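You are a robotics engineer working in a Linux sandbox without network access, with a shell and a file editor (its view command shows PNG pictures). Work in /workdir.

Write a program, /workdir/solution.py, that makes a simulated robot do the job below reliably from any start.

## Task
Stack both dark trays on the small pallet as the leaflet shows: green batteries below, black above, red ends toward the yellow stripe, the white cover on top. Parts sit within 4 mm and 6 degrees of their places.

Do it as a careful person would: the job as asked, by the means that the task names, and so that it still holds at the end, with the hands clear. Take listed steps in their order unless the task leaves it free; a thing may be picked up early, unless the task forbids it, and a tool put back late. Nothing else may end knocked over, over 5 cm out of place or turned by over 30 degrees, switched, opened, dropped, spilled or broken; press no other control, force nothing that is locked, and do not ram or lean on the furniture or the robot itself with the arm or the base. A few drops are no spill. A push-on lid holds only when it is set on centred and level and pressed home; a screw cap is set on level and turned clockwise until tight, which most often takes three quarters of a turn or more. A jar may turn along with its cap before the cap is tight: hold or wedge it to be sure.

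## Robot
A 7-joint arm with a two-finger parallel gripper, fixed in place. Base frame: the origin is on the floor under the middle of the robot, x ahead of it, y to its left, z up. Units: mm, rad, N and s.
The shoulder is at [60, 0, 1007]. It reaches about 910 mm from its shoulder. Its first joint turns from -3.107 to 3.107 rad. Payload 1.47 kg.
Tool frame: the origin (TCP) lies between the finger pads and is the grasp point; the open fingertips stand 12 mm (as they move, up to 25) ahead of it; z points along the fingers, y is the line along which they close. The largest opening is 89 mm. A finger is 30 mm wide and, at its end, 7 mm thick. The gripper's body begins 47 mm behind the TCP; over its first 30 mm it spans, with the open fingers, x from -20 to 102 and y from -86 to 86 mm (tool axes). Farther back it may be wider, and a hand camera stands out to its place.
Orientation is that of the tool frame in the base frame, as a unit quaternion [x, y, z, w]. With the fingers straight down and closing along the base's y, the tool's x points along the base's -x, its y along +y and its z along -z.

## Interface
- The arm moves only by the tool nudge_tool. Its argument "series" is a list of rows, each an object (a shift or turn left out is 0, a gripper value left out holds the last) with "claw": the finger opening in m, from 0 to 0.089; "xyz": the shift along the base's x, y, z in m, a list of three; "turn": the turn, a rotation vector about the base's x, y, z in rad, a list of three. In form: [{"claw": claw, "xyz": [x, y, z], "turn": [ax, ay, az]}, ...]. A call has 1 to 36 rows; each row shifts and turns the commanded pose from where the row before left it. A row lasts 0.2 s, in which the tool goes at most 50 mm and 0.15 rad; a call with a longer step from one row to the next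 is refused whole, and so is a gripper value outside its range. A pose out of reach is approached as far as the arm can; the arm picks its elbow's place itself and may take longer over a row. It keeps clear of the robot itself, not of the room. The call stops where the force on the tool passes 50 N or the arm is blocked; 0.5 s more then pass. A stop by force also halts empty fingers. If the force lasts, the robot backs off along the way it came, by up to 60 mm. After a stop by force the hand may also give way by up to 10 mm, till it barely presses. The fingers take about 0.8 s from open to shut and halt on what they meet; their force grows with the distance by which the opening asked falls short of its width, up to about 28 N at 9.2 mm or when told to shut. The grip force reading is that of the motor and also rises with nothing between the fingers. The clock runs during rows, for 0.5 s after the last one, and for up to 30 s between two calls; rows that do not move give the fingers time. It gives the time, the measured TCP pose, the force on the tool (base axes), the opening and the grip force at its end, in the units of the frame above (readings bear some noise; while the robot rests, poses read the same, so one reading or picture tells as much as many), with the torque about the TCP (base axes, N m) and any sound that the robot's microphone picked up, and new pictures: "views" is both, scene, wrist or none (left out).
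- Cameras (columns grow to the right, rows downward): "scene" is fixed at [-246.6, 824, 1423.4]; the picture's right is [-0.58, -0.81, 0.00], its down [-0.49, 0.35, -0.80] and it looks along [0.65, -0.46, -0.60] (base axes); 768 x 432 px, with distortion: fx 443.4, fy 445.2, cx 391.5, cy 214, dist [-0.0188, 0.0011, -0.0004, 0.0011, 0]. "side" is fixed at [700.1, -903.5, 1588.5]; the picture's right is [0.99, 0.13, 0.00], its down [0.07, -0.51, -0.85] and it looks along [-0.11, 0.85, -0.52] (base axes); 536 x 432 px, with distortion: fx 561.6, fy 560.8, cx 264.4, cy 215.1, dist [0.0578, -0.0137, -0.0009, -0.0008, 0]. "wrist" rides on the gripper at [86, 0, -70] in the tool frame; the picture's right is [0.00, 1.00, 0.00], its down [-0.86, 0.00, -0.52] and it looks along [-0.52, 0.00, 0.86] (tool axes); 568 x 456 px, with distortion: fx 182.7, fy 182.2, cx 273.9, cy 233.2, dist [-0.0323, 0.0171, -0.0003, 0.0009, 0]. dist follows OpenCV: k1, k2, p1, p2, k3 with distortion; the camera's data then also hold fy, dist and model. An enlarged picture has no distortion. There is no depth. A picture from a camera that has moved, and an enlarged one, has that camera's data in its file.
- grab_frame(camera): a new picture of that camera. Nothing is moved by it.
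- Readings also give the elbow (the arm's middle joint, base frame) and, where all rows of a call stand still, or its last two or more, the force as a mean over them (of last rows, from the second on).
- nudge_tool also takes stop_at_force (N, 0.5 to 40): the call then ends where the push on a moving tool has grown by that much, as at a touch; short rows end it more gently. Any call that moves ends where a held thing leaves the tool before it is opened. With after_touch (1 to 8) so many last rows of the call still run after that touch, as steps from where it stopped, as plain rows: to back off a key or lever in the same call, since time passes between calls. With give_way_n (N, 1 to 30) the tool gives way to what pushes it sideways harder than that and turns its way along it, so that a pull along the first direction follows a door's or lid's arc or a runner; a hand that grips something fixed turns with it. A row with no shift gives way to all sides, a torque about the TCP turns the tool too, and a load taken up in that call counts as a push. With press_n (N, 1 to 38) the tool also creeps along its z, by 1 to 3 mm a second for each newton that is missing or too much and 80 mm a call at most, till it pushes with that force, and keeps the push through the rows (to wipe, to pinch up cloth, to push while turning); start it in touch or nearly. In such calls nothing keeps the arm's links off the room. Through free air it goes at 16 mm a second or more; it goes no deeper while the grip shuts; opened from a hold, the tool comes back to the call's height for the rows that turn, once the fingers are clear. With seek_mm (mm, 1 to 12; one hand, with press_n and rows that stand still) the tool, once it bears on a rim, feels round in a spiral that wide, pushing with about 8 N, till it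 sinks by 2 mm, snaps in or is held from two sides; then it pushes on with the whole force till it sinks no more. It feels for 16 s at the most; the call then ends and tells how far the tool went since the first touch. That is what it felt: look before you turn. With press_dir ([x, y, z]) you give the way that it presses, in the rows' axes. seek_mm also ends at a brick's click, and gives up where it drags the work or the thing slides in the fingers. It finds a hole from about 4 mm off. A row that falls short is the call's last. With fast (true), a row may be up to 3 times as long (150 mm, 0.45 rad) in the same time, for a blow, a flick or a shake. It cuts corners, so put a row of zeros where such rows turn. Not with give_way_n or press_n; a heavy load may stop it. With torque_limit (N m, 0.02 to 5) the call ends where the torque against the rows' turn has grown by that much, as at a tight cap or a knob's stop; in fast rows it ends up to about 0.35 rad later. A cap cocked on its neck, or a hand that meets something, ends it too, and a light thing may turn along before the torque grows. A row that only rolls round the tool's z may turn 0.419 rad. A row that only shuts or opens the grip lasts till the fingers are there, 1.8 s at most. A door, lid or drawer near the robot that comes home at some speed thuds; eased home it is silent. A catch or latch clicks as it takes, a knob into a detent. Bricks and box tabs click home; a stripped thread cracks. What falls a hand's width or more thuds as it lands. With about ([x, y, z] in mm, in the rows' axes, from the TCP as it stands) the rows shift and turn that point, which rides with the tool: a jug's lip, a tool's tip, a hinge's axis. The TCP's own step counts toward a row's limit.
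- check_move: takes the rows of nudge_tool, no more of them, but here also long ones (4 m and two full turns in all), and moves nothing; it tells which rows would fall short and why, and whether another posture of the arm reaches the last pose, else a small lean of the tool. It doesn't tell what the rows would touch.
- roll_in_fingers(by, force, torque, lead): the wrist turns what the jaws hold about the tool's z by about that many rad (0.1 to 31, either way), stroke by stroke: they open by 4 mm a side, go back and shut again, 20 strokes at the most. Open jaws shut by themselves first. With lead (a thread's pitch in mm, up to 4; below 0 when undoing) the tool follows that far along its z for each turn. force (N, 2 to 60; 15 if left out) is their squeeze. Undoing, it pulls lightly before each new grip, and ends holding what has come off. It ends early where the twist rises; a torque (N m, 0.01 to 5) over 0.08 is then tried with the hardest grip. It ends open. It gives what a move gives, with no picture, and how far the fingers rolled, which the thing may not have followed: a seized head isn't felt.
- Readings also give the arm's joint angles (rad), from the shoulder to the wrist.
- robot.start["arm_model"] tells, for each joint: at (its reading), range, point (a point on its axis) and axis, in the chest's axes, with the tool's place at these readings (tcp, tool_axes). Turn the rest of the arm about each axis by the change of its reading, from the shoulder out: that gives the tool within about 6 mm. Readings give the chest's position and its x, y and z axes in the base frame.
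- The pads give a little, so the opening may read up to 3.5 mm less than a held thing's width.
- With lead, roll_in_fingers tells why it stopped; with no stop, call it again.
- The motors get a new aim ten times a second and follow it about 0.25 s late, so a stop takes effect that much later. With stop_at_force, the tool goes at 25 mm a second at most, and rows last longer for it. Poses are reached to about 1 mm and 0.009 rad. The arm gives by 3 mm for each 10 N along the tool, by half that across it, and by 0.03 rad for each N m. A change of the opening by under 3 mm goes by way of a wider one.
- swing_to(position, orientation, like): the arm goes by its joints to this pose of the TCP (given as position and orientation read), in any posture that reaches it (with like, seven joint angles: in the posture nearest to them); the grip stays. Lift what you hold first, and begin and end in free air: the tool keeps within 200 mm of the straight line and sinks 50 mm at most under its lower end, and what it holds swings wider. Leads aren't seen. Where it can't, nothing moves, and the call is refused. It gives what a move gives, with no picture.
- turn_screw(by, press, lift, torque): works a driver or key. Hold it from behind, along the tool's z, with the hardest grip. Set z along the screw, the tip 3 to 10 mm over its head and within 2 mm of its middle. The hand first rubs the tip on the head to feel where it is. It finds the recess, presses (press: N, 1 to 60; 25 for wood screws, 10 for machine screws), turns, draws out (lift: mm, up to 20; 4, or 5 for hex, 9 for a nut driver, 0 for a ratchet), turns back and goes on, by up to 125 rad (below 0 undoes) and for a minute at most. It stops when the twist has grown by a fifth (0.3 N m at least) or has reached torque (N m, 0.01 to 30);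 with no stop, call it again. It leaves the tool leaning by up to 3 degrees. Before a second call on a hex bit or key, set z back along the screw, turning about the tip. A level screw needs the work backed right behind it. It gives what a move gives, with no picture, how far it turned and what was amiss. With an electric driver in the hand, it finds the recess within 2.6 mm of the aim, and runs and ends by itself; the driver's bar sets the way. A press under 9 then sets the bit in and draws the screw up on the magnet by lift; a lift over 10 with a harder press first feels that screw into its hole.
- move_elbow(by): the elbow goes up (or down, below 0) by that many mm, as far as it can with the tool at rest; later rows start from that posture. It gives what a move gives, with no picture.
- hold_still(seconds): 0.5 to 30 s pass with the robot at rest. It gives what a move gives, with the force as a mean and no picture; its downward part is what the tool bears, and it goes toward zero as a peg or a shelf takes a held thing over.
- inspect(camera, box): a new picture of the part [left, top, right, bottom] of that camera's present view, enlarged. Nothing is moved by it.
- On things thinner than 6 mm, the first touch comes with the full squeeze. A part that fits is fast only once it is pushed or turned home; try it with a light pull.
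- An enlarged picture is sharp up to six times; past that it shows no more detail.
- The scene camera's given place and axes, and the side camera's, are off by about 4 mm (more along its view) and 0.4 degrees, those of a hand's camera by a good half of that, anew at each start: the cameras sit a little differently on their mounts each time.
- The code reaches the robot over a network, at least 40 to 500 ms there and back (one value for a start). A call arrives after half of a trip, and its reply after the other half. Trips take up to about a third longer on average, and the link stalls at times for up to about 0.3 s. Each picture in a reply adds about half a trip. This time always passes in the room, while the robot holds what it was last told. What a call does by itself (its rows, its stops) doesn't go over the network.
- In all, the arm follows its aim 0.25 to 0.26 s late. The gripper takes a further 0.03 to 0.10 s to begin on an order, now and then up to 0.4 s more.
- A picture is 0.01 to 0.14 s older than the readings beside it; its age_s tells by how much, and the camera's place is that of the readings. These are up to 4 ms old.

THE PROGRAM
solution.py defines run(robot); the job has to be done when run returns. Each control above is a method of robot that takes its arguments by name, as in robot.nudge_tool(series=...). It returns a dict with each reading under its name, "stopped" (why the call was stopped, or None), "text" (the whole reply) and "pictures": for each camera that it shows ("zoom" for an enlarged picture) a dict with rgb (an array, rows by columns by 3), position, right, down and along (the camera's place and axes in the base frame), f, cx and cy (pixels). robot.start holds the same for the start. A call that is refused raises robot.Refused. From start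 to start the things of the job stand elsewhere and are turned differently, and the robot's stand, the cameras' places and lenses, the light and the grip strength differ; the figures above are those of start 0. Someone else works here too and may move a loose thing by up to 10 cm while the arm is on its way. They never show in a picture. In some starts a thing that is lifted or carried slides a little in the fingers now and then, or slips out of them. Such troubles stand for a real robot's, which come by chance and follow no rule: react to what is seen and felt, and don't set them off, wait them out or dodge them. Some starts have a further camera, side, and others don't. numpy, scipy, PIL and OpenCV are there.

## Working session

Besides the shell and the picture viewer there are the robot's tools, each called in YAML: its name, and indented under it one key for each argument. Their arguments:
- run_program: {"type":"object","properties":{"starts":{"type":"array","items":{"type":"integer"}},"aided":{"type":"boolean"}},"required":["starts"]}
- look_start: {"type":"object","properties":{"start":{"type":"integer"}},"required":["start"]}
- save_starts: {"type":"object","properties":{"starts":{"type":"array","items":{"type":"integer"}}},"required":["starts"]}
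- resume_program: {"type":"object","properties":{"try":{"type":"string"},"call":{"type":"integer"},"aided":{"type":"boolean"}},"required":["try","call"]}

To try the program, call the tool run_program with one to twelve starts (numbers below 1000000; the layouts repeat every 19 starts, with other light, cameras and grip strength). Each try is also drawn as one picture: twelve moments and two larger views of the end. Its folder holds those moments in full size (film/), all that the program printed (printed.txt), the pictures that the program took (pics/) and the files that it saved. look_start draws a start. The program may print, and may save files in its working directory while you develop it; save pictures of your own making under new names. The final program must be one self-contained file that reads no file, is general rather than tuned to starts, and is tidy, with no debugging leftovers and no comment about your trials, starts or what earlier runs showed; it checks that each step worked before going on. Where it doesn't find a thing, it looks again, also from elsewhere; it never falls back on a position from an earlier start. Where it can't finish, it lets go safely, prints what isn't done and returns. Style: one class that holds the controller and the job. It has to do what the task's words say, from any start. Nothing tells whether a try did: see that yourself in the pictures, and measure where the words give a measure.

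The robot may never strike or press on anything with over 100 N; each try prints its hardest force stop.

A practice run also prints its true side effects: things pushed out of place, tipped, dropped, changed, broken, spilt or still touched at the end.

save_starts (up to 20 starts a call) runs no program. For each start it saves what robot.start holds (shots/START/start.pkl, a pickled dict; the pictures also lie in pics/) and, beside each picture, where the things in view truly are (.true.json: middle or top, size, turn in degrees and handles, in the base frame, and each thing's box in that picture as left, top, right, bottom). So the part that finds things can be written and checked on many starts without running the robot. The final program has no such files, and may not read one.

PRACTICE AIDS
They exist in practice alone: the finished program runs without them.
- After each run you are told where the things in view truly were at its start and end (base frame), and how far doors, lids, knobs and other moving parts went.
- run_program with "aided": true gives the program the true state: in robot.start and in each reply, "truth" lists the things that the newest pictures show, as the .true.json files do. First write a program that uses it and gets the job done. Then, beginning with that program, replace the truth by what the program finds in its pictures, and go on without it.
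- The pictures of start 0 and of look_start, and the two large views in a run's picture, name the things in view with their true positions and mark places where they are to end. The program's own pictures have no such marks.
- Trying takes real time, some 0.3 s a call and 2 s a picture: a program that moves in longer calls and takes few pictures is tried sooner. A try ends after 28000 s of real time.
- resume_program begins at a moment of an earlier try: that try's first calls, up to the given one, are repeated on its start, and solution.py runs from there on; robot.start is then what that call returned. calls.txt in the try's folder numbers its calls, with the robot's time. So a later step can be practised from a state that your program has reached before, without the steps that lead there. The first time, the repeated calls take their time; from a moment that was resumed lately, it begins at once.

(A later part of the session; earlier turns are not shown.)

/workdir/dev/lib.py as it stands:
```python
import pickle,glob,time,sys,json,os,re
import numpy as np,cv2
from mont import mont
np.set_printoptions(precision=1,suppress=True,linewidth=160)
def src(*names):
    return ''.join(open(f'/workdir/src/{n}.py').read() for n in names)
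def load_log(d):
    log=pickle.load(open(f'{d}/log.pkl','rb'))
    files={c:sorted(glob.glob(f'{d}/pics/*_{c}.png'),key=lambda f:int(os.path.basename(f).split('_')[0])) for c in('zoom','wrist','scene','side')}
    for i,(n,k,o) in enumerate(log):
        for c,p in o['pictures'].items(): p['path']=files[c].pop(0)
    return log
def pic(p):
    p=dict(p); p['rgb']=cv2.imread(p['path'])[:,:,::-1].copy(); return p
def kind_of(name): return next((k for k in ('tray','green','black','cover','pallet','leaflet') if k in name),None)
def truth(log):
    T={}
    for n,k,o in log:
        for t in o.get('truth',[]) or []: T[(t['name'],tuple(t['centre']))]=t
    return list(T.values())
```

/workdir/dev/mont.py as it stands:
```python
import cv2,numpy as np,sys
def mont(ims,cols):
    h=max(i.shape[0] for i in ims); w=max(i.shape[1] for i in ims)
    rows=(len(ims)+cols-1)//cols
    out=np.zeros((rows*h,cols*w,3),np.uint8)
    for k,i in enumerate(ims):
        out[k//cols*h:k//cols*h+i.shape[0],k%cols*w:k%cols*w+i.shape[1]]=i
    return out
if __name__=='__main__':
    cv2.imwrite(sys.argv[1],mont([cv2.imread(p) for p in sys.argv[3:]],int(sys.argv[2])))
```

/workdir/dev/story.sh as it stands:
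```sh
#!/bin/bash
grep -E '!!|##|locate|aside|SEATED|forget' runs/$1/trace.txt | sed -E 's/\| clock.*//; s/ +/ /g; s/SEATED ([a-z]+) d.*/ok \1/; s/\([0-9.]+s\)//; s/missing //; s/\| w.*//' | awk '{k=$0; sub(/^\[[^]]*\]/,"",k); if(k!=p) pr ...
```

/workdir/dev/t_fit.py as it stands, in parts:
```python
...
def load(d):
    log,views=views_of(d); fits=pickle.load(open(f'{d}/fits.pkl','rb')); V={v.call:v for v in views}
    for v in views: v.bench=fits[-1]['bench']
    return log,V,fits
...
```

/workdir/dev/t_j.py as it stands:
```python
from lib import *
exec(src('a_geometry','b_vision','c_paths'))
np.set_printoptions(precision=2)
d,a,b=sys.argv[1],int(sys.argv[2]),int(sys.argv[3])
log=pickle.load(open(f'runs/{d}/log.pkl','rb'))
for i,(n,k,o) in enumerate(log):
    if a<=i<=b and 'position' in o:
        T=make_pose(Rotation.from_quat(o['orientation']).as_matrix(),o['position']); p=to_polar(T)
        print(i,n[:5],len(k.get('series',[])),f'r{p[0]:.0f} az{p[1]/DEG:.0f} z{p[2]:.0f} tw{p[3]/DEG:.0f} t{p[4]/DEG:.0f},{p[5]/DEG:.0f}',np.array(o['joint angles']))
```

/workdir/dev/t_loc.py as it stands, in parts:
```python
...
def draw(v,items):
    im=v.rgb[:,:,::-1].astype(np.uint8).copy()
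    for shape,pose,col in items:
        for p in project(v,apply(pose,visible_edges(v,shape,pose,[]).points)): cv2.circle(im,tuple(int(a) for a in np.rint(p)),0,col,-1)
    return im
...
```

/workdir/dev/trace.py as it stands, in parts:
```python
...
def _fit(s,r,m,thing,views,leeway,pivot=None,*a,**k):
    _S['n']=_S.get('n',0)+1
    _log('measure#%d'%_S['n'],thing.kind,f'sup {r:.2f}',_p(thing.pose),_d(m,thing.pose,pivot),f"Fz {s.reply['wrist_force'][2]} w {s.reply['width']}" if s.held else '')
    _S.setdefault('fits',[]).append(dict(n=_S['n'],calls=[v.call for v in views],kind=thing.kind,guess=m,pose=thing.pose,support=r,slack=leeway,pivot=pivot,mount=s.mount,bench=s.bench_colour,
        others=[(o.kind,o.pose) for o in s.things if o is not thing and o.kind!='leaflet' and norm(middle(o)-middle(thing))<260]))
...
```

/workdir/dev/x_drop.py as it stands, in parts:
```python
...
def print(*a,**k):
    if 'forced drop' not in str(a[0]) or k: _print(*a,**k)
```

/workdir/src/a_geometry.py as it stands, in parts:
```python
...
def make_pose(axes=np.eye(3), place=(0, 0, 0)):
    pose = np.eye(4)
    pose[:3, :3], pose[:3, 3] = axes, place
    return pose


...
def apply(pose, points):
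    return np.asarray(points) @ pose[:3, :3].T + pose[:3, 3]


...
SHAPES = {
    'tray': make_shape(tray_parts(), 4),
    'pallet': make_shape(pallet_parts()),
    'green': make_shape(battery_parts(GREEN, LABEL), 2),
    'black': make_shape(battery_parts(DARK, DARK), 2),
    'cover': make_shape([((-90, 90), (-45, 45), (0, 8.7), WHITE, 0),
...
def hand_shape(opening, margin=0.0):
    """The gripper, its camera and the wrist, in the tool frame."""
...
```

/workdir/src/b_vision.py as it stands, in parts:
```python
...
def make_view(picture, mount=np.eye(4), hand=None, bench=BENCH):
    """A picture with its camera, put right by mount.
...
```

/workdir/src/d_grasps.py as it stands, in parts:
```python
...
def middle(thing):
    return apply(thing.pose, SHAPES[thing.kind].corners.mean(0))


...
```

run_program:
  starts: [20,21,23,25,27,28,30,31,35,37]
  aided: true

```text
start 20: the program ran to its end; ended at 2011 s after 851 calls; force stops 0; side effects: none; picture: runs/017_start20/film.png
truly, at the start (base frame, mm): dark pocket tray middle [313.0, 514.0, 780.0], turned -39.0 degrees; slim green battery middle [323.0, 289.0, 769.0], turned 41.0 degrees; slim green battery middle [254.0, 359.0, 769.0], turned -129.0 degrees; slim green battery middle [209.0, 276.0, 769.0], turned -51.0 degrees; slim green battery middle [111.0, 426.0, 769.0], turned 34.0 degrees; dark pocket tray middle [843.0, 147.0, 780.0], turned 39.0 degrees; slim black battery middle [512.0, 2.0, 769.0], turned 57.0 degrees; slim black battery middle [667.0, 21.0, 769.0], turned 156.0 degrees; slim black battery middle [579.0, -60.0, 769.0], turned 69.0 degrees; slim black battery middle [699.0, -151.0, 769.0], turned -101.0 degrees; stack cover middle [393.0, 130.0,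 759.0], turned -32.0 degrees; small pallet middle [548.0, 265.0, 763.0], turned -45.0 degrees; leaflet middle [675.0, 523.0, 873.0], turned -40.0 degrees
truly, at the end (base frame, mm): dark pocket tray middle [548.0, 265.0, 820.0], turned -45.0 degrees; slim green battery middle [495.0, 318.0, 821.0], turned 45.0 degrees; slim green battery middle [602.0, 212.0, 821.0], turned 45.0 degrees; slim green battery middle [566.0, 248.0, 821.0], turned 45.0 degrees; slim green battery middle [529.0, 282.0, 821.0], turned 45.0 degrees; dark pocket tray middle [548.0, 265.0, 893.0], turned 135.0 degrees; slim black battery middle [494.0, 318.0, 894.0], turned 44.0 degrees; slim black battery middle [600.0, 212.0, 894.0], turned 46.0 degrees; slim black battery middle [530.0, 282.0, 894.0], turned 45.0 degrees; slim black battery middle [565.0, 247.0, 894.0], turned 45.0 degrees; stack cover middle [548.0, 264.0, 945.0], turned -45.0 degrees; small pallet middle [549.0, 265.0, 763.0], turned -45.0 degrees; leaflet middle [675.0, 523.0, 873.0], turned -40.0 degrees
Setback with the green batteries: the arm fell short
Setback with the green batteries: the arm fell short
Setback with the black batteries: it slipped out of the fingers
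The stack is complete.

start 21: the program ran to its end; ended at 1043 s after 501 calls; force stops 0; side effects: none; picture: runs/017_start21/film.png
truly, at the start (base frame, mm): dark pocket tray middle [325.0, 752.0, 780.0], turned -28.0 degrees; slim green battery middle [310.0, 415.0, 769.0], turned 87.0 degrees; slim green battery middle [400.0, 535.0, 769.0], turned -120.0 degrees; slim green battery middle [195.0, 515.0, 769.0], turned 124.0 degrees; slim green battery middle [256.0, 631.0, 769.0], turned -29.0 degrees; dark pocket tray middle [816.0, 248.0, 780.0], turned -50.0 degrees; slim black battery middle [582.0, 178.0, 769.0], turned 42.0 degrees; slim black battery middle [631.0, 162.0, 769.0], turned 42.0 degrees; slim black battery middle [760.0, 108.0, 769.0], turned 160.0 degrees; slim black battery middle [753.0, -31.0, 769.0], turned -110.0 degrees; stack cover middle [464.0, 302.0, 759.0], turned -40.0 degrees; small pallet middle [583.0, 442.0, 763.0], turned -45.0 degrees
truly, at the end (base frame, mm): dark pocket tray middle [583.0, 443.0, 893.0], turned -45.0 degrees; slim green battery middle [601.0, 426.0, 821.0], turned 45.0 degrees; slim green battery middle [635.0, 388.0, 821.0], turned 45.0 degrees; slim green battery middle [529.0, 496.0, 821.0], turned 45.0 degrees; slim green battery middle [565.0, 461.0, 821.0], turned 44.0 degrees; dark pocket tray middle [583.0, 443.0, 820.0], turned -45.0 degrees; slim black battery middle [600.0, 425.0, 894.0], turned 45.0 degrees; slim black battery middle [636.0, 390.0, 894.0], turned 45.0 degrees; slim black battery middle [565.0, 462.0, 894.0], turned 45.0 degrees; slim black battery middle [530.0, 497.0, 894.0], turned 45.0 degrees; stack cover middle [583.0, 442.0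, 945.0], turned -45.0 degrees; small pallet middle [584.0, 442.0, 763.0], turned -45.0 degrees
The stack is complete.

start 23: the program ran to its end; ended at 1641 s after 715 calls; force stops 0; side effects: none; picture: runs/017_start23/film.png
truly, at the start (base frame, mm): dark pocket tray middle [292.0, 617.0, 780.0], turned -150.0 degrees; slim green battery middle [413.0, 557.0, 769.0], turned -142.0 degrees; slim green battery middle [369.0, 351.0, 769.0], turned -156.0 degrees; slim green battery middle [279.0, 421.0, 769.0], turned 54.0 degrees; slim green battery middle [321.0, 287.0, 769.0], turned 138.0 degrees; dark pocket tray middle [861.0, 170.0, 780.0], turned -2.0 degrees; slim black battery middle [585.0, 42.0, 769.0], turned 30.0 degrees; slim black battery middle [675.0, 54.0, 769.0], turned 42.0 degrees; slim black battery middle [781.0, 11.0, 769.0], turned 130.0 degrees; slim black battery middle [789.0, -137.0, 769.0], turned -105.0 degrees; stack cover middle [482.0, 187.0, 759.0], turned -50.0 degrees
truly, at the end (base frame, mm): dark pocket tray middle [618.0, 335.0, 820.0], turned 135.0 degrees; slim green battery middle [636.0, 317.0, 821.0], turned 45.0 degrees; slim green battery middle [601.0, 352.0, 821.0], turned 45.0 degrees; slim green battery middle [671.0, 282.0, 821.0], turned 45.0 degrees; slim green battery middle [566.0, 388.0, 821.0], turned 45.0 degrees; dark pocket tray middle [619.0, 336.0, 893.0], turned -45.0 degrees; slim black battery middle [601.0, 353.0, 894.0], turned 44.0 degrees; slim black battery middle [566.0, 389.0, 894.0], turned 44.0 degrees; slim black battery middle [636.0, 319.0, 894.0], turned 45.0 degrees; slim black battery middle [671.0, 283.0, 894.0], turned 45.0 degrees; stack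 cover middle [618.0, 335.0, 945.0], turned -45.0 degrees; small pallet middle [619.0, 336.0, 763.0], turned -45.0 degrees
The stack is complete.

start 25: the program ran to its end; ended at 1693 s after 720 calls; force stops 0; side effects: none; picture: runs/017_start25/film.png
truly, at the start (base frame, mm): dark pocket tray middle [569.0, 242.0, 780.0], turned 92.0 degrees; slim green battery middle [416.0, 17.0, 769.0], turned 6.0 degrees; slim green battery middle [391.0, 117.0, 769.0], turned 1.0 degrees; slim green battery middle [381.0, 172.0, 769.0], turned -173.0 degrees; slim green battery middle [350.0, 235.0, 769.0], turned -161.0 degrees; dark pocket tray middle [566.0, -420.0, 780.0], turned 91.0 degrees; slim black battery middle [428.0, -345.0, 769.0], turned -168.0 degrees; slim black battery middle [342.0, -598.0, 769.0], turned -32.0 degrees; slim black battery middle [682.0, -374.0, 769.0], turned 60.0 degrees; slim black battery middle [514.0, -634.0, 769.0], turned -60.0 degrees; stack cover middle [401.0, -182.0, 759.0], turned -87.0 degrees; small pallet middle [575.0, -150.0, 763.0], turned -90.0 degrees; leaflet middle [819.0, -85.0, 873.0], turned -88.0 degrees
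truly, at the end (base frame, mm): dark pocket tray middle [575.0, -148.0, 893.0], turned 90.0 degrees; slim green battery middle [576.0, -74.0, 821.0], turned -1.0 degrees; slim green battery middle [574.0, -123.0, 821.0], turned 0.0 degrees; slim green battery middle [574.0, -173.0, 821.0], turned 0.0 degrees; slim green battery middle [574.0, -224.0, 821.0], turned -1.0 degrees; dark pocket tray middle [575.0, -149.0, 820.0], turned 90.0 degrees; slim black battery middle [576.0, -72.0, 894.0], turned 0.0 degrees; slim black battery middle [575.0, -172.0, 894.0], turned 0.0 degrees; slim black battery middle [576.0, -122.0, 894.0], turned 0.0 degrees; slim black battery middle [575.0, -223.0, 894.0], turned -1.0 degrees; stack cover middle [575.0, -149.0, 945.0], turned -90.0 degrees; small pallet middle [575.0, -150.0, 763.0], turned -90.0 degrees; leaflet middle [819.0, -85.0, 873.0], turned -88.0 degrees
Setback with the green batteries: it slipped out of the fingers
Setback with the green batteries: it slipped out of the fingers
Setback with the upper tray: it slipped out of the fingers
Setback with the black batteries: it is not where it was put
The stack is complete.

start 27: the program ran to its end; ended at 1848 s after 698 calls; force stops 0; side effects: none; picture: runs/017_start27/film.png
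truly, at the start (base frame, mm): dark pocket tray middle [365.0, 559.0, 780.0], turned 142.0 degrees; slim green battery middle [241.0, 297.0, 769.0], turned -129.0 degrees; slim green battery middle [291.0, 470.0, 769.0], turned -35.0 degrees; slim green battery middle [199.0, 367.0, 769.0], turned -145.0 degrees; slim green battery middle [167.0, 554.0, 769.0], turned -90.0 degrees; dark pocket tray middle [804.0, 149.0, 780.0], turned 89.0 degrees; slim black battery middle [725.0, -133.0, 769.0], turned -138.0 degrees; slim black battery middle [572.0, 50.0, 769.0], turned 21.0 degrees; slim black battery middle [605.0, -33.0, 769.0], turned -165.0 degrees; slim black battery middle [706.0, -58.0, 769.0], turned 42.0 degrees; stack cover middle [439.0, 196.0, 759.0], turned -45.0 degrees
truly, at the end (base frame, mm): dark pocket tray middle [548.0, 335.0, 820.0], turned 135.0 degrees; slim green battery middle [565.0, 317.0, 821.0], turned 45.0 degrees; slim green battery middle [495.0, 388.0, 821.0], turned 45.0 degrees; slim green battery middle [531.0, 352.0, 821.0], turned 44.0 degrees; slim green battery middle [600.0, 281.0, 821.0], turned 45.0 degrees; dark pocket tray middle [548.0, 336.0, 893.0], turned 135.0 degrees; slim black battery middle [566.0, 320.0, 894.0], turned 45.0 degrees; slim black battery middle [496.0, 389.0, 894.0], turned 45.0 degrees; slim black battery middle [600.0, 283.0, 894.0], turned 45.0 degrees; slim black battery middle [531.0, 354.0, 894.0], turned 45.0 degrees; stack cover middle [548.0, 335.0, 945.0], turned -45.0 degrees; small pallet middle [548.0, 336.0, 763.0], turned -45.0 degrees; leaflet middle [687.0, 591.0, 873.0], turned -33.0 degrees
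Setback with the black batteries: it slipped out of the fingers
Setback with the black batteries: it slipped out of the fingers
Setback with the black batteries: it slipped out of the fingers
Setback with the black batteries: it slipped out of the fingers
Setback with the black batteries: it slipped out of the fingers
The stack is complete.

start 28: the program ran to its end; ended at 1378 s after 567 calls; force stops 0; side effects: none; picture: runs/017_start28/film.png
truly, at the start (base frame, mm): dark pocket tray middle [335.0, 649.0, 780.0], turned -45.0 degrees; slim green battery middle [341.0, 368.0, 769.0], turned 50.0 degrees; slim green battery middle [324.0, 472.0, 769.0], turned 77.0 degrees; slim green battery middle [199.0, 420.0, 769.0], turned 46.0 degrees; slim green battery middle [216.0, 526.0, 769.0], turned 137.0 degrees; dark pocket tray middle [825.0, 140.0, 780.0], turned -6.0 degrees; slim black battery middle [529.0, 72.0, 769.0], turned 53.0 degrees; slim black battery middle [771.0, -90.0, 769.0], turned 47.0 degrees; slim black battery middle [612.0, 25.0, 769.0], turned -10.0 degrees; slim black battery middle [640.0, -64.0, 769.0], turned 49.0 degrees; stack cover middle [409.0, 201.0, 759.0], turned -52.0 degrees; small pallet middle [548.0, 336.0, 763.0], turned -45.0 degrees
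truly, at the end (base frame, mm): dark pocket tray middle [548.0, 335.0, 820.0], turned -45.0 degrees; slim green battery middle [600.0, 282.0, 821.0], turned 45.0 degrees; slim green battery middle [495.0, 388.0, 821.0], turned 45.0 degrees; slim green battery middle [565.0, 318.0, 821.0], turned 45.0 degrees; slim green battery middle [530.0, 353.0, 821.0], turned 45.0 degrees; dark pocket tray middle [548.0, 335.0, 893.0], turned -45.0 degrees; slim black battery middle [495.0, 389.0, 894.0], turned 45.0 degrees; slim black battery middle [600.0, 283.0, 894.0], turned 45.0 degrees; slim black battery middle [530.0, 353.0, 894.0], turned 45.0 degrees; slim black battery middle [565.0, 318.0, 894.0], turned 45.0 degrees; stack cover middle [548.0, 335.0, 945.0], turned -45.0 degrees; small pallet middle [548.0, 336.0, 763.0], turned -45.0 degrees; leaflet middle [722.0, 550.0, 873.0], turned -45.0 degrees
The stack is complete.

start 30: the program ran to its end; ended at 459 s after 225 calls; force stops 0; side effects: none; picture: runs/017_start30/film.png
truly, at the start (base frame, mm): dark pocket tray middle [385.0, 613.0, 780.0], turned 63.0 degrees; slim green battery middle [116.0, 635.0, 769.0], turned 19.0 degrees; slim green battery middle [262.0, 390.0, 769.0], turned 4.0 degrees; slim green battery middle [148.0, 495.0, 769.0], turned 143.0 degrees; slim green battery middle [44.0, 486.0, 769.0], turned -80.0 degrees; dark pocket tray middle [813.0, 124.0, 780.0], turned -128.0 degrees; slim black battery middle [532.0, 64.0, 769.0], turned 51.0 degrees; slim black battery middle [658.0, 205.0, 769.0], turned -53.0 degrees; slim black battery middle [633.0, 31.0, 769.0], turned -144.0 degrees; slim black battery middle [666.0, -83.0, 769.0],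 turned 59.0 degrees; stack cover middle [426.0, 195.0, 759.0], turned -59.0 degrees
truly, at the end (base frame, mm): dark pocket tray middle [511.0, 371.0, 820.0], turned 135.0 degrees; slim green battery middle [530.0, 354.0, 821.0], turned 44.0 degrees; slim green battery middle [459.0, 425.0, 821.0], turned 44.0 degrees; slim green battery middle [494.0, 388.0, 821.0], turned 45.0 degrees; slim green battery middle [564.0, 318.0, 821.0], turned 45.0 degrees; dark pocket tray middle [696.0, 416.0, 809.0], turned -30.0 degrees; slim black battery middle [532.0, 64.0, 769.0], turned 51.0 degrees; slim black battery middle [658.0, 205.0, 769.0], turned -53.0 degrees; slim black battery middle [633.0, 31.0, 769.0], turned -144.0 degrees; slim black battery middle [666.0, -83.0, 769.0], turned 59.0 degrees; stack cover middle [426.0, 195.0, 759.0], turned -59.0 degrees; small pallet middle [513.0, 371.0, 763.0], turned -45.0 degrees
Stopped: the upper tray could not be found or put in place.
Not done: the upper tray, the black batteries, the cover.

start 31: the program ran to its end; ended at 1461 s after 617 calls; force stops 0; side effects: none; picture: runs/017_start31/film.png
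truly, at the start (base frame, mm): dark pocket tray middle [294.0, 588.0, 780.0], turned 29.0 degrees; slim green battery middle [205.0, 352.0, 769.0], turned 64.0 degrees; slim green battery middle [71.0, 443.0, 769.0], turned -71.0 degrees; slim green battery middle [181.0, 719.0, 769.0], turned -173.0 degrees; slim green battery middle [42.0, 622.0, 769.0], turned 178.0 degrees; dark pocket tray middle [788.0, 119.0, 780.0], turned -44.0 degrees; slim black battery middle [421.0, 114.0, 769.0], turned 66.0 degrees; slim black battery middle [633.0, 89.0, 769.0], turned -57.0 degrees; slim black battery middle [499.0, 52.0, 769.0], turned -136.0 degrees; slim black battery middle [435.0, -7.0, 769.0], turned -53.0 degrees; stack cover middle [304.0, 230.0, 759.0], turned -48.0 degrees; small pallet middle [442.0, 371.0, 763.0], turned -45.0 degrees
truly, at the end (base frame, mm): dark pocket tray middle [443.0, 372.0, 820.0], turned -45.0 degrees; slim green battery middle [389.0, 425.0, 821.0], turned 45.0 degrees; slim green battery middle [496.0, 319.0, 821.0], turned 45.0 degrees; slim green battery middle [460.0, 354.0, 821.0], turned 45.0 degrees; slim green battery middle [424.0, 390.0, 821.0], turned 45.0 degrees; dark pocket tray middle [443.0, 372.0, 893.0], turned -45.0 degrees; slim black battery middle [390.0, 425.0, 894.0], turned 45.0 degrees; slim black battery middle [425.0, 390.0, 894.0], turned 45.0 degrees; slim black battery middle [460.0, 354.0, 894.0], turned 45.0 degrees; slim black battery middle [496.0, 318.0, 894.0], turned 45.0 degrees; stack cover middle [442.0, 371.0, 945.0], turned 135.0 degrees; small pallet middle [443.0, 372.0, 763.0], turned -45.0 degrees
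Setback with the black batteries: the arm fell short
The stack is complete.

start 35: the program ran to its end; ended at 1156 s after 559 calls; force stops 0; side effects: none; picture: runs/017_start35/film.png
truly, at the start (base frame, mm): dark pocket tray middle [205.0, 698.0, 780.0], turned 137.0 degrees; slim green battery middle [135.0, 445.0, 769.0], turned 76.0 degrees; slim green battery middle [191.0, 394.0, 769.0], turned -142.0 degrees; slim green battery middle [-18.0, 609.0, 769.0], turned -126.0 degrees; slim green battery middle [39.0, 539.0, 769.0], turned 57.0 degrees; dark pocket tray middle [704.0, 261.0, 780.0], turned 5.0 degrees; slim black battery middle [445.0, 192.0, 769.0], turned -73.0 degrees; slim black battery middle [385.0, 137.0, 769.0], turned -40.0 degrees; slim black battery middle [497.0, 83.0, 769.0], turned 27.0 degrees; slim black battery middle [584.0, 61.0, 769.0], turned 37.0 degrees; stack cover middle [310.0, 310.0, 759.0], turned -45.0 degrees
truly, at the end (base frame, mm): dark pocket tray middle [442.0, 442.0, 893.0], turned 135.0 degrees; slim green battery middle [387.0, 496.0, 821.0], turned 45.0 degrees; slim green battery middle [459.0, 425.0, 821.0], turned 45.0 degrees; slim green battery middle [494.0, 390.0, 821.0], turned 45.0 degrees; slim green battery middle [423.0, 460.0, 821.0], turned 45.0 degrees; dark pocket tray middle [441.0, 442.0, 820.0], turned -45.0 degrees; slim black battery middle [495.0, 390.0, 894.0], turned 45.0 degrees; slim black battery middle [388.0, 496.0, 894.0], turned 45.0 degrees; slim black battery middle [424.0, 461.0, 894.0], turned 45.0 degrees; slim black battery middle [459.0, 425.0, 894.0], turned 45.0 degrees; stack cover middle [441.0, 443.0, 945.0], turned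 -45.0 degrees; small pallet middle [442.0, 442.0, 763.0], turned -45.0 degrees; leaflet middle [616.0, 695.0, 873.0], turned -46.0 degrees
The stack is complete.

start 37: the program ran to its end; ended at 1110 s after 506 calls; force stops 0; side effects: none; picture: runs/017_start37/film.png
truly, at the start (base frame, mm): dark pocket tray middle [353.0, 623.0, 780.0], turned 93.0 degrees; slim green battery middle [255.0, 394.0, 769.0], turned -48.0 degrees; slim green battery middle [336.0, 328.0, 769.0], turned -133.0 degrees; slim green battery middle [173.0, 471.0, 769.0], turned 51.0 degrees; slim green battery middle [89.0, 586.0, 769.0], turned 17.0 degrees; dark pocket tray middle [862.0, 102.0, 780.0], turned 82.0 degrees; slim black battery middle [608.0, 123.0, 769.0], turned -107.0 degrees; slim black battery middle [740.0, 240.0, 769.0], turned 51.0 degrees; slim black battery middle [544.0, 39.0, 769.0], turned -30.0 degrees; slim black battery middle [686.0, -70.0, 769.0], turned 137.0 degrees; stack cover middle [410.0, 181.0, 759.0], turned 147.0 degrees; small pallet middle [548.0, 336.0, 763.0], turned -45.0 degrees
truly, at the end (base frame, mm): dark pocket tray middle [547.0, 336.0, 820.0], turned 135.0 degrees; slim green battery middle [495.0, 390.0, 821.0], turned 44.0 degrees; slim green battery middle [599.0, 282.0, 821.0], turned 45.0 degrees; slim green battery middle [529.0, 355.0, 821.0], turned 45.0 degrees; slim green battery middle [565.0, 319.0, 821.0], turned 45.0 degrees; dark pocket tray middle [548.0, 337.0, 893.0], turned 134.0 degrees; slim black battery middle [495.0, 391.0, 894.0], turned 44.0 degrees; slim black battery middle [565.0, 320.0, 894.0], turned 44.0 degrees; slim black battery middle [530.0, 355.0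, 894.0], turned 44.0 degrees; slim black battery middle [600.0, 285.0, 894.0], turned 44.0 degrees; stack cover middle [548.0, 335.0, 945.0], turned 134.0 degrees; small pallet middle [548.0, 336.0, 763.0], turned -45.0 degrees
The stack is complete.
```

```bash
cd /workdir; dev/story.sh 017_start30 | tail -14; for s in 20 25 31; do echo == $s; dev/story.sh 017_start$s | grep -B3 -A3 'short\|not where\|freeing' | cut -c1-130; done; grep -c freeing runs/017*/trace.txt
```

```text
[50 94s] ok tray
[74 137s] ok green
[164 314s] ## DROP tray row 21/28 [551.8 361.1 918.1]
[164 314s] !! travel forced drop 
[166 317s] forget tray [556. 364.1 884.6]
[182 345s] locate [555.7 364. 740.7] ['tray'] -> ('tray', '[673.7 379.4 804.5] yaw 149.6 up [50.4 85.8 10. ]') 
[190 386s] aside 1 None
[190 386s] ## freeing None
[208 427s] aside 1 None
[208 427s] ## freeing None
[224 458s] aside 1 None
[224 458s] ## freeing None
[224 458s] !! place the upper tray could not be found or put in place 
== 20
[65 138s] forget green [495.5 318.7 887.1]
[81 168s] locate [495.6 318.8 740.4] ['green'] -> ('green', '[461.9 218.1 755.3] yaw -32.4 up [-52.6 -83. 18.4]') 
[89 201s] aside 1 None
[89 201s] ## freeing ('tip', array([430.8, 178.6, 800.9]), array([16.1, 25.3, -0. ]))
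[95 233s] !! follow the arm fell short 
[99 240s] forget green [461.9 218.1 755.3]
[115 272s] locate [446.7 194.2 740.4] ['green'] -> ('green', '[436.3 238.2 753.9] yaw -36.2 up [-58.2 -79.1 18.9]') 
[123 313s] aside 1 [293.4 548.8 788.4] yaw -150.0 up [-86.6 -50. 0. ]
--
[398 984s] locate [528.4 282.5 740.4] ['green'] -> ('green', '[508.6 304. 841.4] yaw 45.0 up [ 50.6 -51. -69.6]') 
[422 1057s] ok green
[430 1076s] aside 1 None
[430 1076s] ## freeing ('tip', array([514.7, 297.9, 873.3]), array([ 21.2, -21.2, 0. ]))
[439 1115s] forget green [529.9 282.8 841.4]
[455 1146s] locate [544.4 268.1 740.4] ['green'] -> ('green', '[505.8 306.2 833. ] yaw 45.1 up [ 61.3 -61.2 -49.9]') 
[463 1187s] aside 1 None
[463 1187s] ## freeing ('tip', array([510.4, 301.6, 866.8]), array([ 21.2, -21.2, 0. ]))
[472 1221s] forget green [527.1 285. 833. ]
[488 1252s] locate [544.7 267.4 740.4] ['green'] -> ('green', '[502.4 311.1 819.9] yaw 45.0 up [ 70.7 -70.6 -3.6]') 
[496 1290s] aside 1 [218.5 475.6 788.4] yaw -90.0 up [ 0. 100. 0.]
== 25
[492 1208s] locate [ 575. -148.1 740. ] ['tray'] -> ('tray', '[ 575.3 -147.5 853.3] yaw 89.6 up [ -0. 0.1 100. ]') 
[524 1296s] ok black
[623 1483s] !! NOT ok black
[648 1526s] !! check it is not where it was put 
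[650 1530s] forget black [ 571.4 -223.2 869.1]
[670 1568s] locate [ 573.3 -223.1 740. ] ['black'] -> ('black', '[ 567.6 -221.2 872.9] yaw -0.2 up [14.4 -1.8 98.9]') 
[693 1642s] ok black
== 31
[351 739s] locate [496.2 317.8 740.5] ['black'] -> None 
[362 779s] locate [441.4 371. 740.5] ['black'] -> None 
[372 819s] locate [611. 201.2 740.5] ['black'] -> None 
[380 843s] !! follow the arm fell short 
[382 846s] forget black [496.2 317.9 958.1]
[398 875s] locate [496.2 317.8 740.5] ['black'] -> None 
[409 913s] locate [441.4 371. 740.5] ['black'] -> None 
runs/017_start20/trace.txt:3
runs/017_start21/trace.txt:0
runs/017_start23/trace.txt:0
runs/017_start25/trace.txt:0
runs/017_start27/trace.txt:0
runs/017_start28/trace.txt:0
runs/017_start30/trace.txt:3
runs/017_start31/trace.txt:0
runs/017_start35/trace.txt:0
runs/017_start37/trace.txt:0
```

View /workdir/runs/017_start30/film.png

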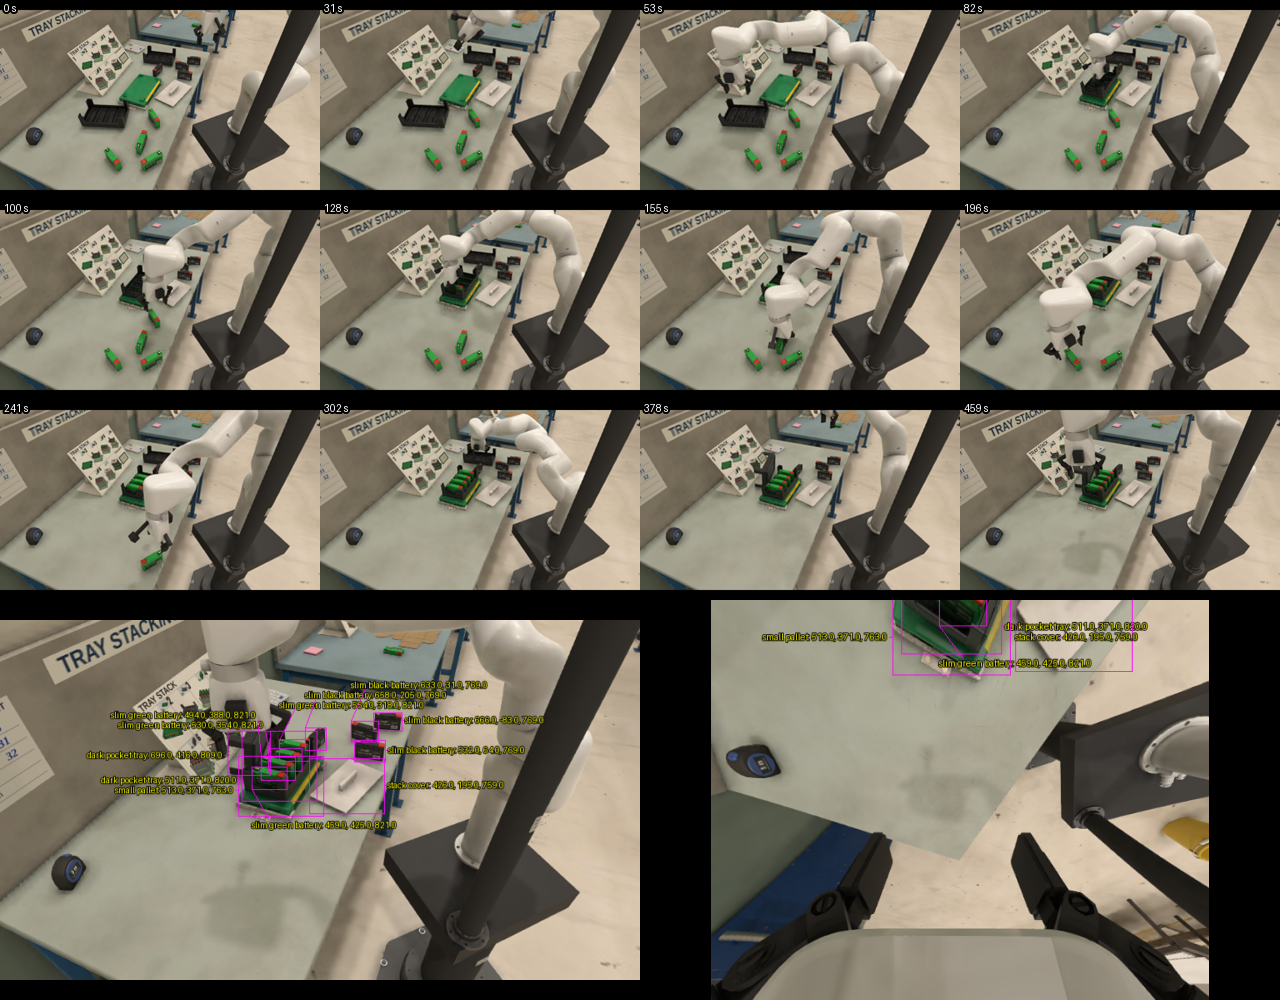

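```bash
cd /workdir; dev/story.sh 017_start31 | sed -n '/DROP black/,$p' | cut -c1-130 | head -24; python3 dev/t_j.py 017_start31 372 380 | tail -4; echo; grep -A14 '^\[600\|^\[60[1-9]' runs/017_start25/trace.txt | cut -c1-190 | head -0; awk -F'[[ ]' '$2>=604 && $2<=648' runs/017_start25/trace.txt | grep -v 'measure' | cut -c1-170 | head -40
```

```text
[221 465s] ## DROP black row 22/28 [390.4 150.3 890.4]
[221 465s] !! travel forced drop 
[223 468s] forget black [390.6 150.3 839.5]
[239 499s] locate [390.5 150.3 740.5] ['black'] -> ('black', '[420.3 114.5 739.9] yaw 65.8 up [ 0.3 -1. 100. ]') 
[264 570s] ok black
[333 708s] ## DROP black row 26/30 [ 496.2 317.8 1009. ]
[333 708s] !! travel forced drop 
[335 711s] forget black [496.2 317.9 958.1]
[351 739s] locate [496.2 317.8 740.5] ['black'] -> None 
[362 779s] locate [441.4 371. 740.5] ['black'] -> None 
[372 819s] locate [611. 201.2 740.5] ['black'] -> None 
[380 843s] !! follow the arm fell short 
[382 846s] forget black [496.2 317.9 958.1]
[398 875s] locate [496.2 317.8 740.5] ['black'] -> None 
[409 913s] locate [441.4 371. 740.5] ['black'] -> None 
[419 952s] locate [611. 201.2 740.5] ['black'] -> None 
[432 983s] locate [299.9 229.7 740.5] ['black'] -> None 
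[451 1041s] locate [441.4 371. 740.5] ['black'] -> None 
[462 1089s] locate [299.9 229.7 740.5] ['black'] -> None 
[472 1133s] locate [611. 201.2 740.5] ['black'] -> None 
[483 1164s] locate [271.8 540.8 740.5] ['black'] -> None 
[493 1192s] locate [469.5 59.8 740.5] ['black'] -> ('black', '[421.7 48.7 753. ] yaw -63.7 up [-89.7 -44.2 -1.8]') 
[501 1220s] aside 1 [576.5 -13.4 788.5] yaw 30.0 up [86.6 50. 0. ]
[511 1253s] ## DROP black row 41/46 [593.4 16.5 863.1]
375 swing 0 r450 az23 z1081 tw-0 t-0,0 [ 0.39 -0.1   0.01  1.83  0.    1.41  0.  ]
376 nudge 24 r283 az38 z977 tw95 t-0,-0 [ 0.76 -0.68 -0.07  2.6  -0.05  1.22 -1.62]
378 nudge 20 r326 az65 z979 tw-21 t0,0 [ 0.55 -0.58  0.5   2.47  0.29  1.21  0.1 ]
380 nudge 8 r219 az46 z941 tw-2 t-0,27 [ 0.42 -1.77  0.41  3.16  0.57  1.31 -0.36]

[606 1457s] settled d [-0.4 -0.2  0.5] r [ 0.1 -0.2 -0.2]
[607 1460s] follow 15 touch d [-0.4 -0.5 18.1] r [-0.1  0.3  0.1] F [-1.4, 0.1, -2.7] stopped in row 8: 
[608 1461s] follow 11 touch d [-1.1 -0.7 17.8] r [-0.   0.3  0. ] F [0.6, 0.7, -1.9] stopped in row 4: 
[608 1461s] creep touch d [-1.1 -0.7 17.8] r [-0.   0.3  0. ]
[611 1465s] settled d [ 0.2 -0.1  0.3] r [ 0.  -0.1  0. ]
[612 1468s] follow 15 touch d [ 0.   0.3 13.5] r [-0.2  0.2  0.1] F [-0.4, -0.1, -1.7] stopped in row 11:
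[613 1470s] follow 8 touch d [ 0.9  0.1 13.5] r [-0.1  0.   0.1] F [0.6, 0.1, -1.5] stopped in row 4: 
[613 1470s] creep touch d [ 0.9  0.1 13.5] r [-0.1  0.   0.1]
[616 1473s] settled d [ 0.1  0.5 -0.2] r [-0.2  0.   0.1]
[623 1483s] !! NOT SEATED black d [-2.7 -3.  11.4] r [-2.5  0.8  2.3]
[623 1483s] plan black [ 571.7 -219.7  876.2] cost 2.9 w 25.0 open 32.0 tip [ 0.  0. 26.] z [   0.    0. -100.] twists 25 23 (1.1s)
[630 1495s] settled d [-0.1  0.5 -0.1] r [ 0.2 -0.  -0.1]
[632 1499s] shut 25.3 22.1 F [0.2, -0.5, -0.7]
[637 1509s] settled d [-0.7 -0.2 -0.2] r [-0.3  0.1  0. ]
[638 1512s] follow 15 touch d [ 0.5 -0.3  9.6] r [ 0.1 -0.  -0. ] F [-0.3, 0.2, -0.5] stopped in row 13:
[639 1514s] follow 6 touch d [0.6 0.4 9.4] r [-0.1 -0.2 -0. ] F [-0.6, 0.3, -1.6] stopped in row 4: 
[639 1514s] creep touch d [0.6 0.4 9.4] r [-0.1 -0.2 -0. ]
[641 1516s] settled d [0.5 0.2 0.4] r [ 0.  -0.3 -0. ]
[648 1526s] !! check it is not where it was put | w 88.8 F [-0.5, 0.2, -0.1] | 
```

```bash
cd /workdir; awk -F'[[ ]' '$2>=590 && $2<=648' runs/017_start25/trace.txt | grep 'measure\|plan\|shut' | sed -E 's/ +/ /g; s/measure#//' | cut -c1-150 | awk 'NR<=34'; grep 'SEATED' runs/017_start25/trace.txt | tail -8 | cut -c1-100
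```

```text
[590 1422s] 336 black sup 0.81 [ 574.4 -172.5 865.3] yaw -0.2 up [ 0.3 0.3 100. ] d [-0.8 0. -1.7] r [-0.1 0.2 0. ] 
[590 1422s] 337 black sup 0.81 [ 574.6 -172.5 865.2] yaw -0.2 up [ 0.1 0.2 100. ] d [-0.5 0. 0.5] r [-0.1 0.1 0.2] 
[590 1422s] plan black [ 513.5 -634. 739.9] cost 3.5 w 25.0 open 39.0 tip [ 0. 0. 29.9] z [ 27.6 0. -96.1] twists -5 23 (0.6s)
[592 1427s] plan black [ 513.7 -633.8 740. ] cost 3.5 w 25.0 open 39.0 tip [ 0. 0. 29.9] z [ 27.6 0. -96.1] twists -6 23 (0.6s)
[596 1432s] 338 black sup 0.91 [ 513.1 -633.6 740.1] yaw -59.9 up [ -0. 0. 100.] d [-0.6 0.2 0. ] r [-0. -0. 0.1] 
[600 1441s] shut 24.6 22.2 F [0.2, -0.2, 0.3]
[604 1454s] 339 black sup 0.78 [ 579.3 -222.8 889.8] yaw -0.1 up [-7.1 0.4 99.7] d [ 5.4 -0. -5.6] r [-0.1 4.2 -0. ] Fz -3.3 w 24.6
[604 1454s] 340 black sup 0.77 [ 578.6 -222.9 890. ] yaw -0.1 up [-6.1 0.5 99.8] d [4.8 0. 0.2] r [-0.2 3.6 -0. ] Fz -3.3 w 24.6
[604 1454s] 341 black sup 0.71 [ 579.1 -222.9 885.2] yaw -0.1 up [-8.7 0.4 99.6] d [ 5.2 0. -1. ] r [-0.1 5.1 -0. ] Fz -3.3 w 24.6
[604 1454s] 342 black sup 0.76 [ 570.4 -222.6 880.6] yaw -0.1 up [ 3. 0.1 100. ] d [-3.5 -0.2 -2.4] r [ 0. -1.6 -0.1] Fz -3.3 w 24.6
[604 1454s] 343 black sup 0.52 [ 569.7 -222.4 873.3] yaw -0.1 up [ 5.4 -0. 99.9] d [-4.2 -0.4 -1.1] r [ 0.1 -3. -0.1] Fz -3.3 w 24.6
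[610 1463s] 344 black sup 0.73 [ 578.8 -223.2 880.4] yaw -0.3 up [-11.5 0.2 99.3] d [ 5.1 0.1 -0.1] r [-0. 6.8 -0. ] Fz -2.7 w 24.6
[610 1463s] 345 black sup 0.84 [ 578.6 -223.3 885.8] yaw -0.3 up [-8. 0.4 99.7] d [4.9 0.2 0.5] r [-0.2 4.8 0. ] Fz -2.7 w 24.6
[610 1463s] 346 black sup 0.66 [ 574.5 -223.1 882.3] yaw -0.3 up [ -3.1 -0. 100. ] d [ 0.7 0.1 -2. ] r [ 0.1 2. -0. ] Fz -2.7 w 24.6
[610 1463s] 347 black sup 0.68 [ 578.2 -223.2 875.6] yaw -0.4 up [-8.8 0.1 99.6] d [ 4.5 0.1 -1.3] r [-0. 5.3 0.1] Fz -2.7 w 24.6
[610 1463s] 348 black sup 0.48 [ 577.6 -223. 869.2] yaw -0.3 up [-5.9 0.1 99.8] d [ 3.8 -0. -0.9] r [-0. 3.6 0. ] Fz -2.7 w 24.6
[623 1483s] 349 black sup 0.59 [ 571.7 -219.7 876.2] yaw 1.9 up [ 4.5 -1.3 99.9] d [-3.1 2.4 4.6] r [1. 2.5 2.2] 
[623 1483s] 350 black sup 0.46 [ 573.8 -222.3 865.8] yaw 0.1 up [ -0.1 0. 100. ] d [-0.9 0.1 1. ] r [-0. -0.1 0.5] 
[623 1483s] plan black [ 571.7 -219.7 876.2] cost 2.9 w 25.0 open 32.0 tip [ 0. 0. 26.] z [ 0. 0. -100.] twists 25 23 (1.1s)
[627 1490s] 351 black sup 0.73 [ 572.1 -221. 876.2] yaw -0.1 up [ 4.4 -1.4 99.9] d [ 0.3 -1.3 0. ] r [-0. 0. -2.1] 
[632 1499s] shut 25.3 22.1 F [0.2, -0.5, -0.7]
[636 1507s] 352 black sup 0.73 [ 570.5 -222.9 887.8] yaw -0.3 up [10.4 0.8 99.5] d [-5.1 0.3 -2.2] r [-0.5 -6.2 -0. ] Fz -2.5 w 25.3
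[636 1507s] 353 black sup 0.59 [ 571.9 -222.4 889.5] yaw -0.3 up [ 9.8 0. 99.5] d [-3.7 -0.1 2.1] r [-0. -5.9 -0. ] Fz -2.5 w 25.3
[636 1507s] 354 black sup 0.73 [ 575.5 -222.7 884.9] yaw -0.3 up [ 1.5 0.3 100. ] d [-0.2 0.1 0.7] r [-0.2 -1.1 -0.1] Fz -2.5 w 25.3
[636 1507s] 355 black sup 0.78 [ 579.9 -222.7 880.6] yaw -0.3 up [-8.5 0.4 99.6] d [ 4.3 0. -1. ] r [-0.2 4.6 -0. ] Fz -2.5 w 25.3
[636 1507s] 356 black sup 0.69 [ 578.6 -222.6 875.9] yaw -0.3 up [-7.5 0.2 99.7] d [ 3. -0. -2.3] r [-0.1 4. -0. ] Fz -2.5 w 25.3
[648 1526s] 357 black sup 0.48 [ 571.4 -223.2 869.1] yaw 1.3 up [ 6.7 0.3 99.8] d [-4.1 -0.9 0.9] r [-0.1 4.1 1.7] 
[648 1526s] 358 black sup 0.39 [ 577. -222.3 865.7] yaw 0.1 up [ -0.1 0.1 100. ] d [2.3 0.2 0.9] r [-0. -0. 0.5] 
[414 1048s] SEATED green d [-0.8 -0.4  0.4] r [-0.1 -0.1  0.1]
[443 1108s] SEATED green d [-0.6  0.3  0.2] r [ 0.2 -0.  -0.1]
[524 1296s] SEATED black d [ 0.1 -0.6  0.4] r [-0.1  0.  -0.1]
[558 1361s] SEATED black d [-0.4 -0.2  0.5] r [-0.1 -0.1 -0.2]
[590 1422s] SEATED black d [-0.  -0.5  0.5] r [-0.1 -0.1  0.2]
[623 1483s] !! NOT SEATED black d [-2.7 -3.  11.4] r [-2.5  0.8  2.3]
[693 1642s] SEATED black d [-0.4 -1.   0.6] r [-0.1  0.  -0.2]
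[719 1691s] SEATED cover d [-0.2 -0.1  0. ] r [-0.1  0.1 -0. ]
```

```bash
cd /workdir; cat > dev/t_grip.py <<'E'
import sys; A5=sys.argv[1:]; sys.argv=sys.argv[:1]
from t_loc import *
def fitview(log,F):
    c=F['calls'][0]; o=next(log[k][2] for k in range(c,-1,-1) if 'position' in log[k][2]); tool=make_pose(Rotation.from_quat(o['orientation']).as_matrix(),o['position'])
    return make_view(pic(log[c][2]['pictures']['zoom']),F['mount'],(hand_shape(round(o['width']),3),tool),F['bench']),tool,log[c][2].get('truth')
if __name__=='__main__':
    d='runs/'+A5[0]; log=load_log(d); FF={F['n']:F for F in pickle.load(open(f'{d}/fits.pkl','rb'))}; ims=[]
    for n in map(int,A5[1:]):
        F=FF[n]; v,tool,T=fitview(log,F); t=Record(kind=F['kind'],pose=F['pose'])
        x=min((x for x in T if F['kind'] in x['name']),key=lambda x:norm(x['centre']-middle(t))); print(n,middle(t),apply(F['guess'],28.8*Z),{k:x[k] for k in x if k in('centre','yaw','tilt')},v.rgb.shape)
        v.rgb=255*(v.rgb/255)**.6
        p=f'v/f_{len(ims)}.png'; cv2.imwrite(p,draw(v,[(SHAPES[F['kind']],F['pose'],(0,255,255))])); ims.append(p)
    os.system('python3 dev/mont.py v/m.png 3 '+' '.join(ims))
E
python3 dev/t_grip.py 017_start25 339 342 345
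```

```text
339 [ 577.2 -222.7  918.5] [ 573.9 -222.8  913.1] {'centre': [575.0, -223.0, 920.0], 'yaw': 0.0, 'tilt': 0} (453, 568, 3)
342 [ 571.3 -222.6  909.4] [ 573.9 -222.8  907.1] {'centre': [575.0, -223.0, 920.0], 'yaw': 0.0, 'tilt': 0} (453, 568, 3)
345 [ 576.3 -223.2  914.5] [ 573.8 -223.   915.1] {'centre': [572.0, -223.0, 916.0], 'yaw': 0.0, 'tilt': 4} (453, 568, 3)
```

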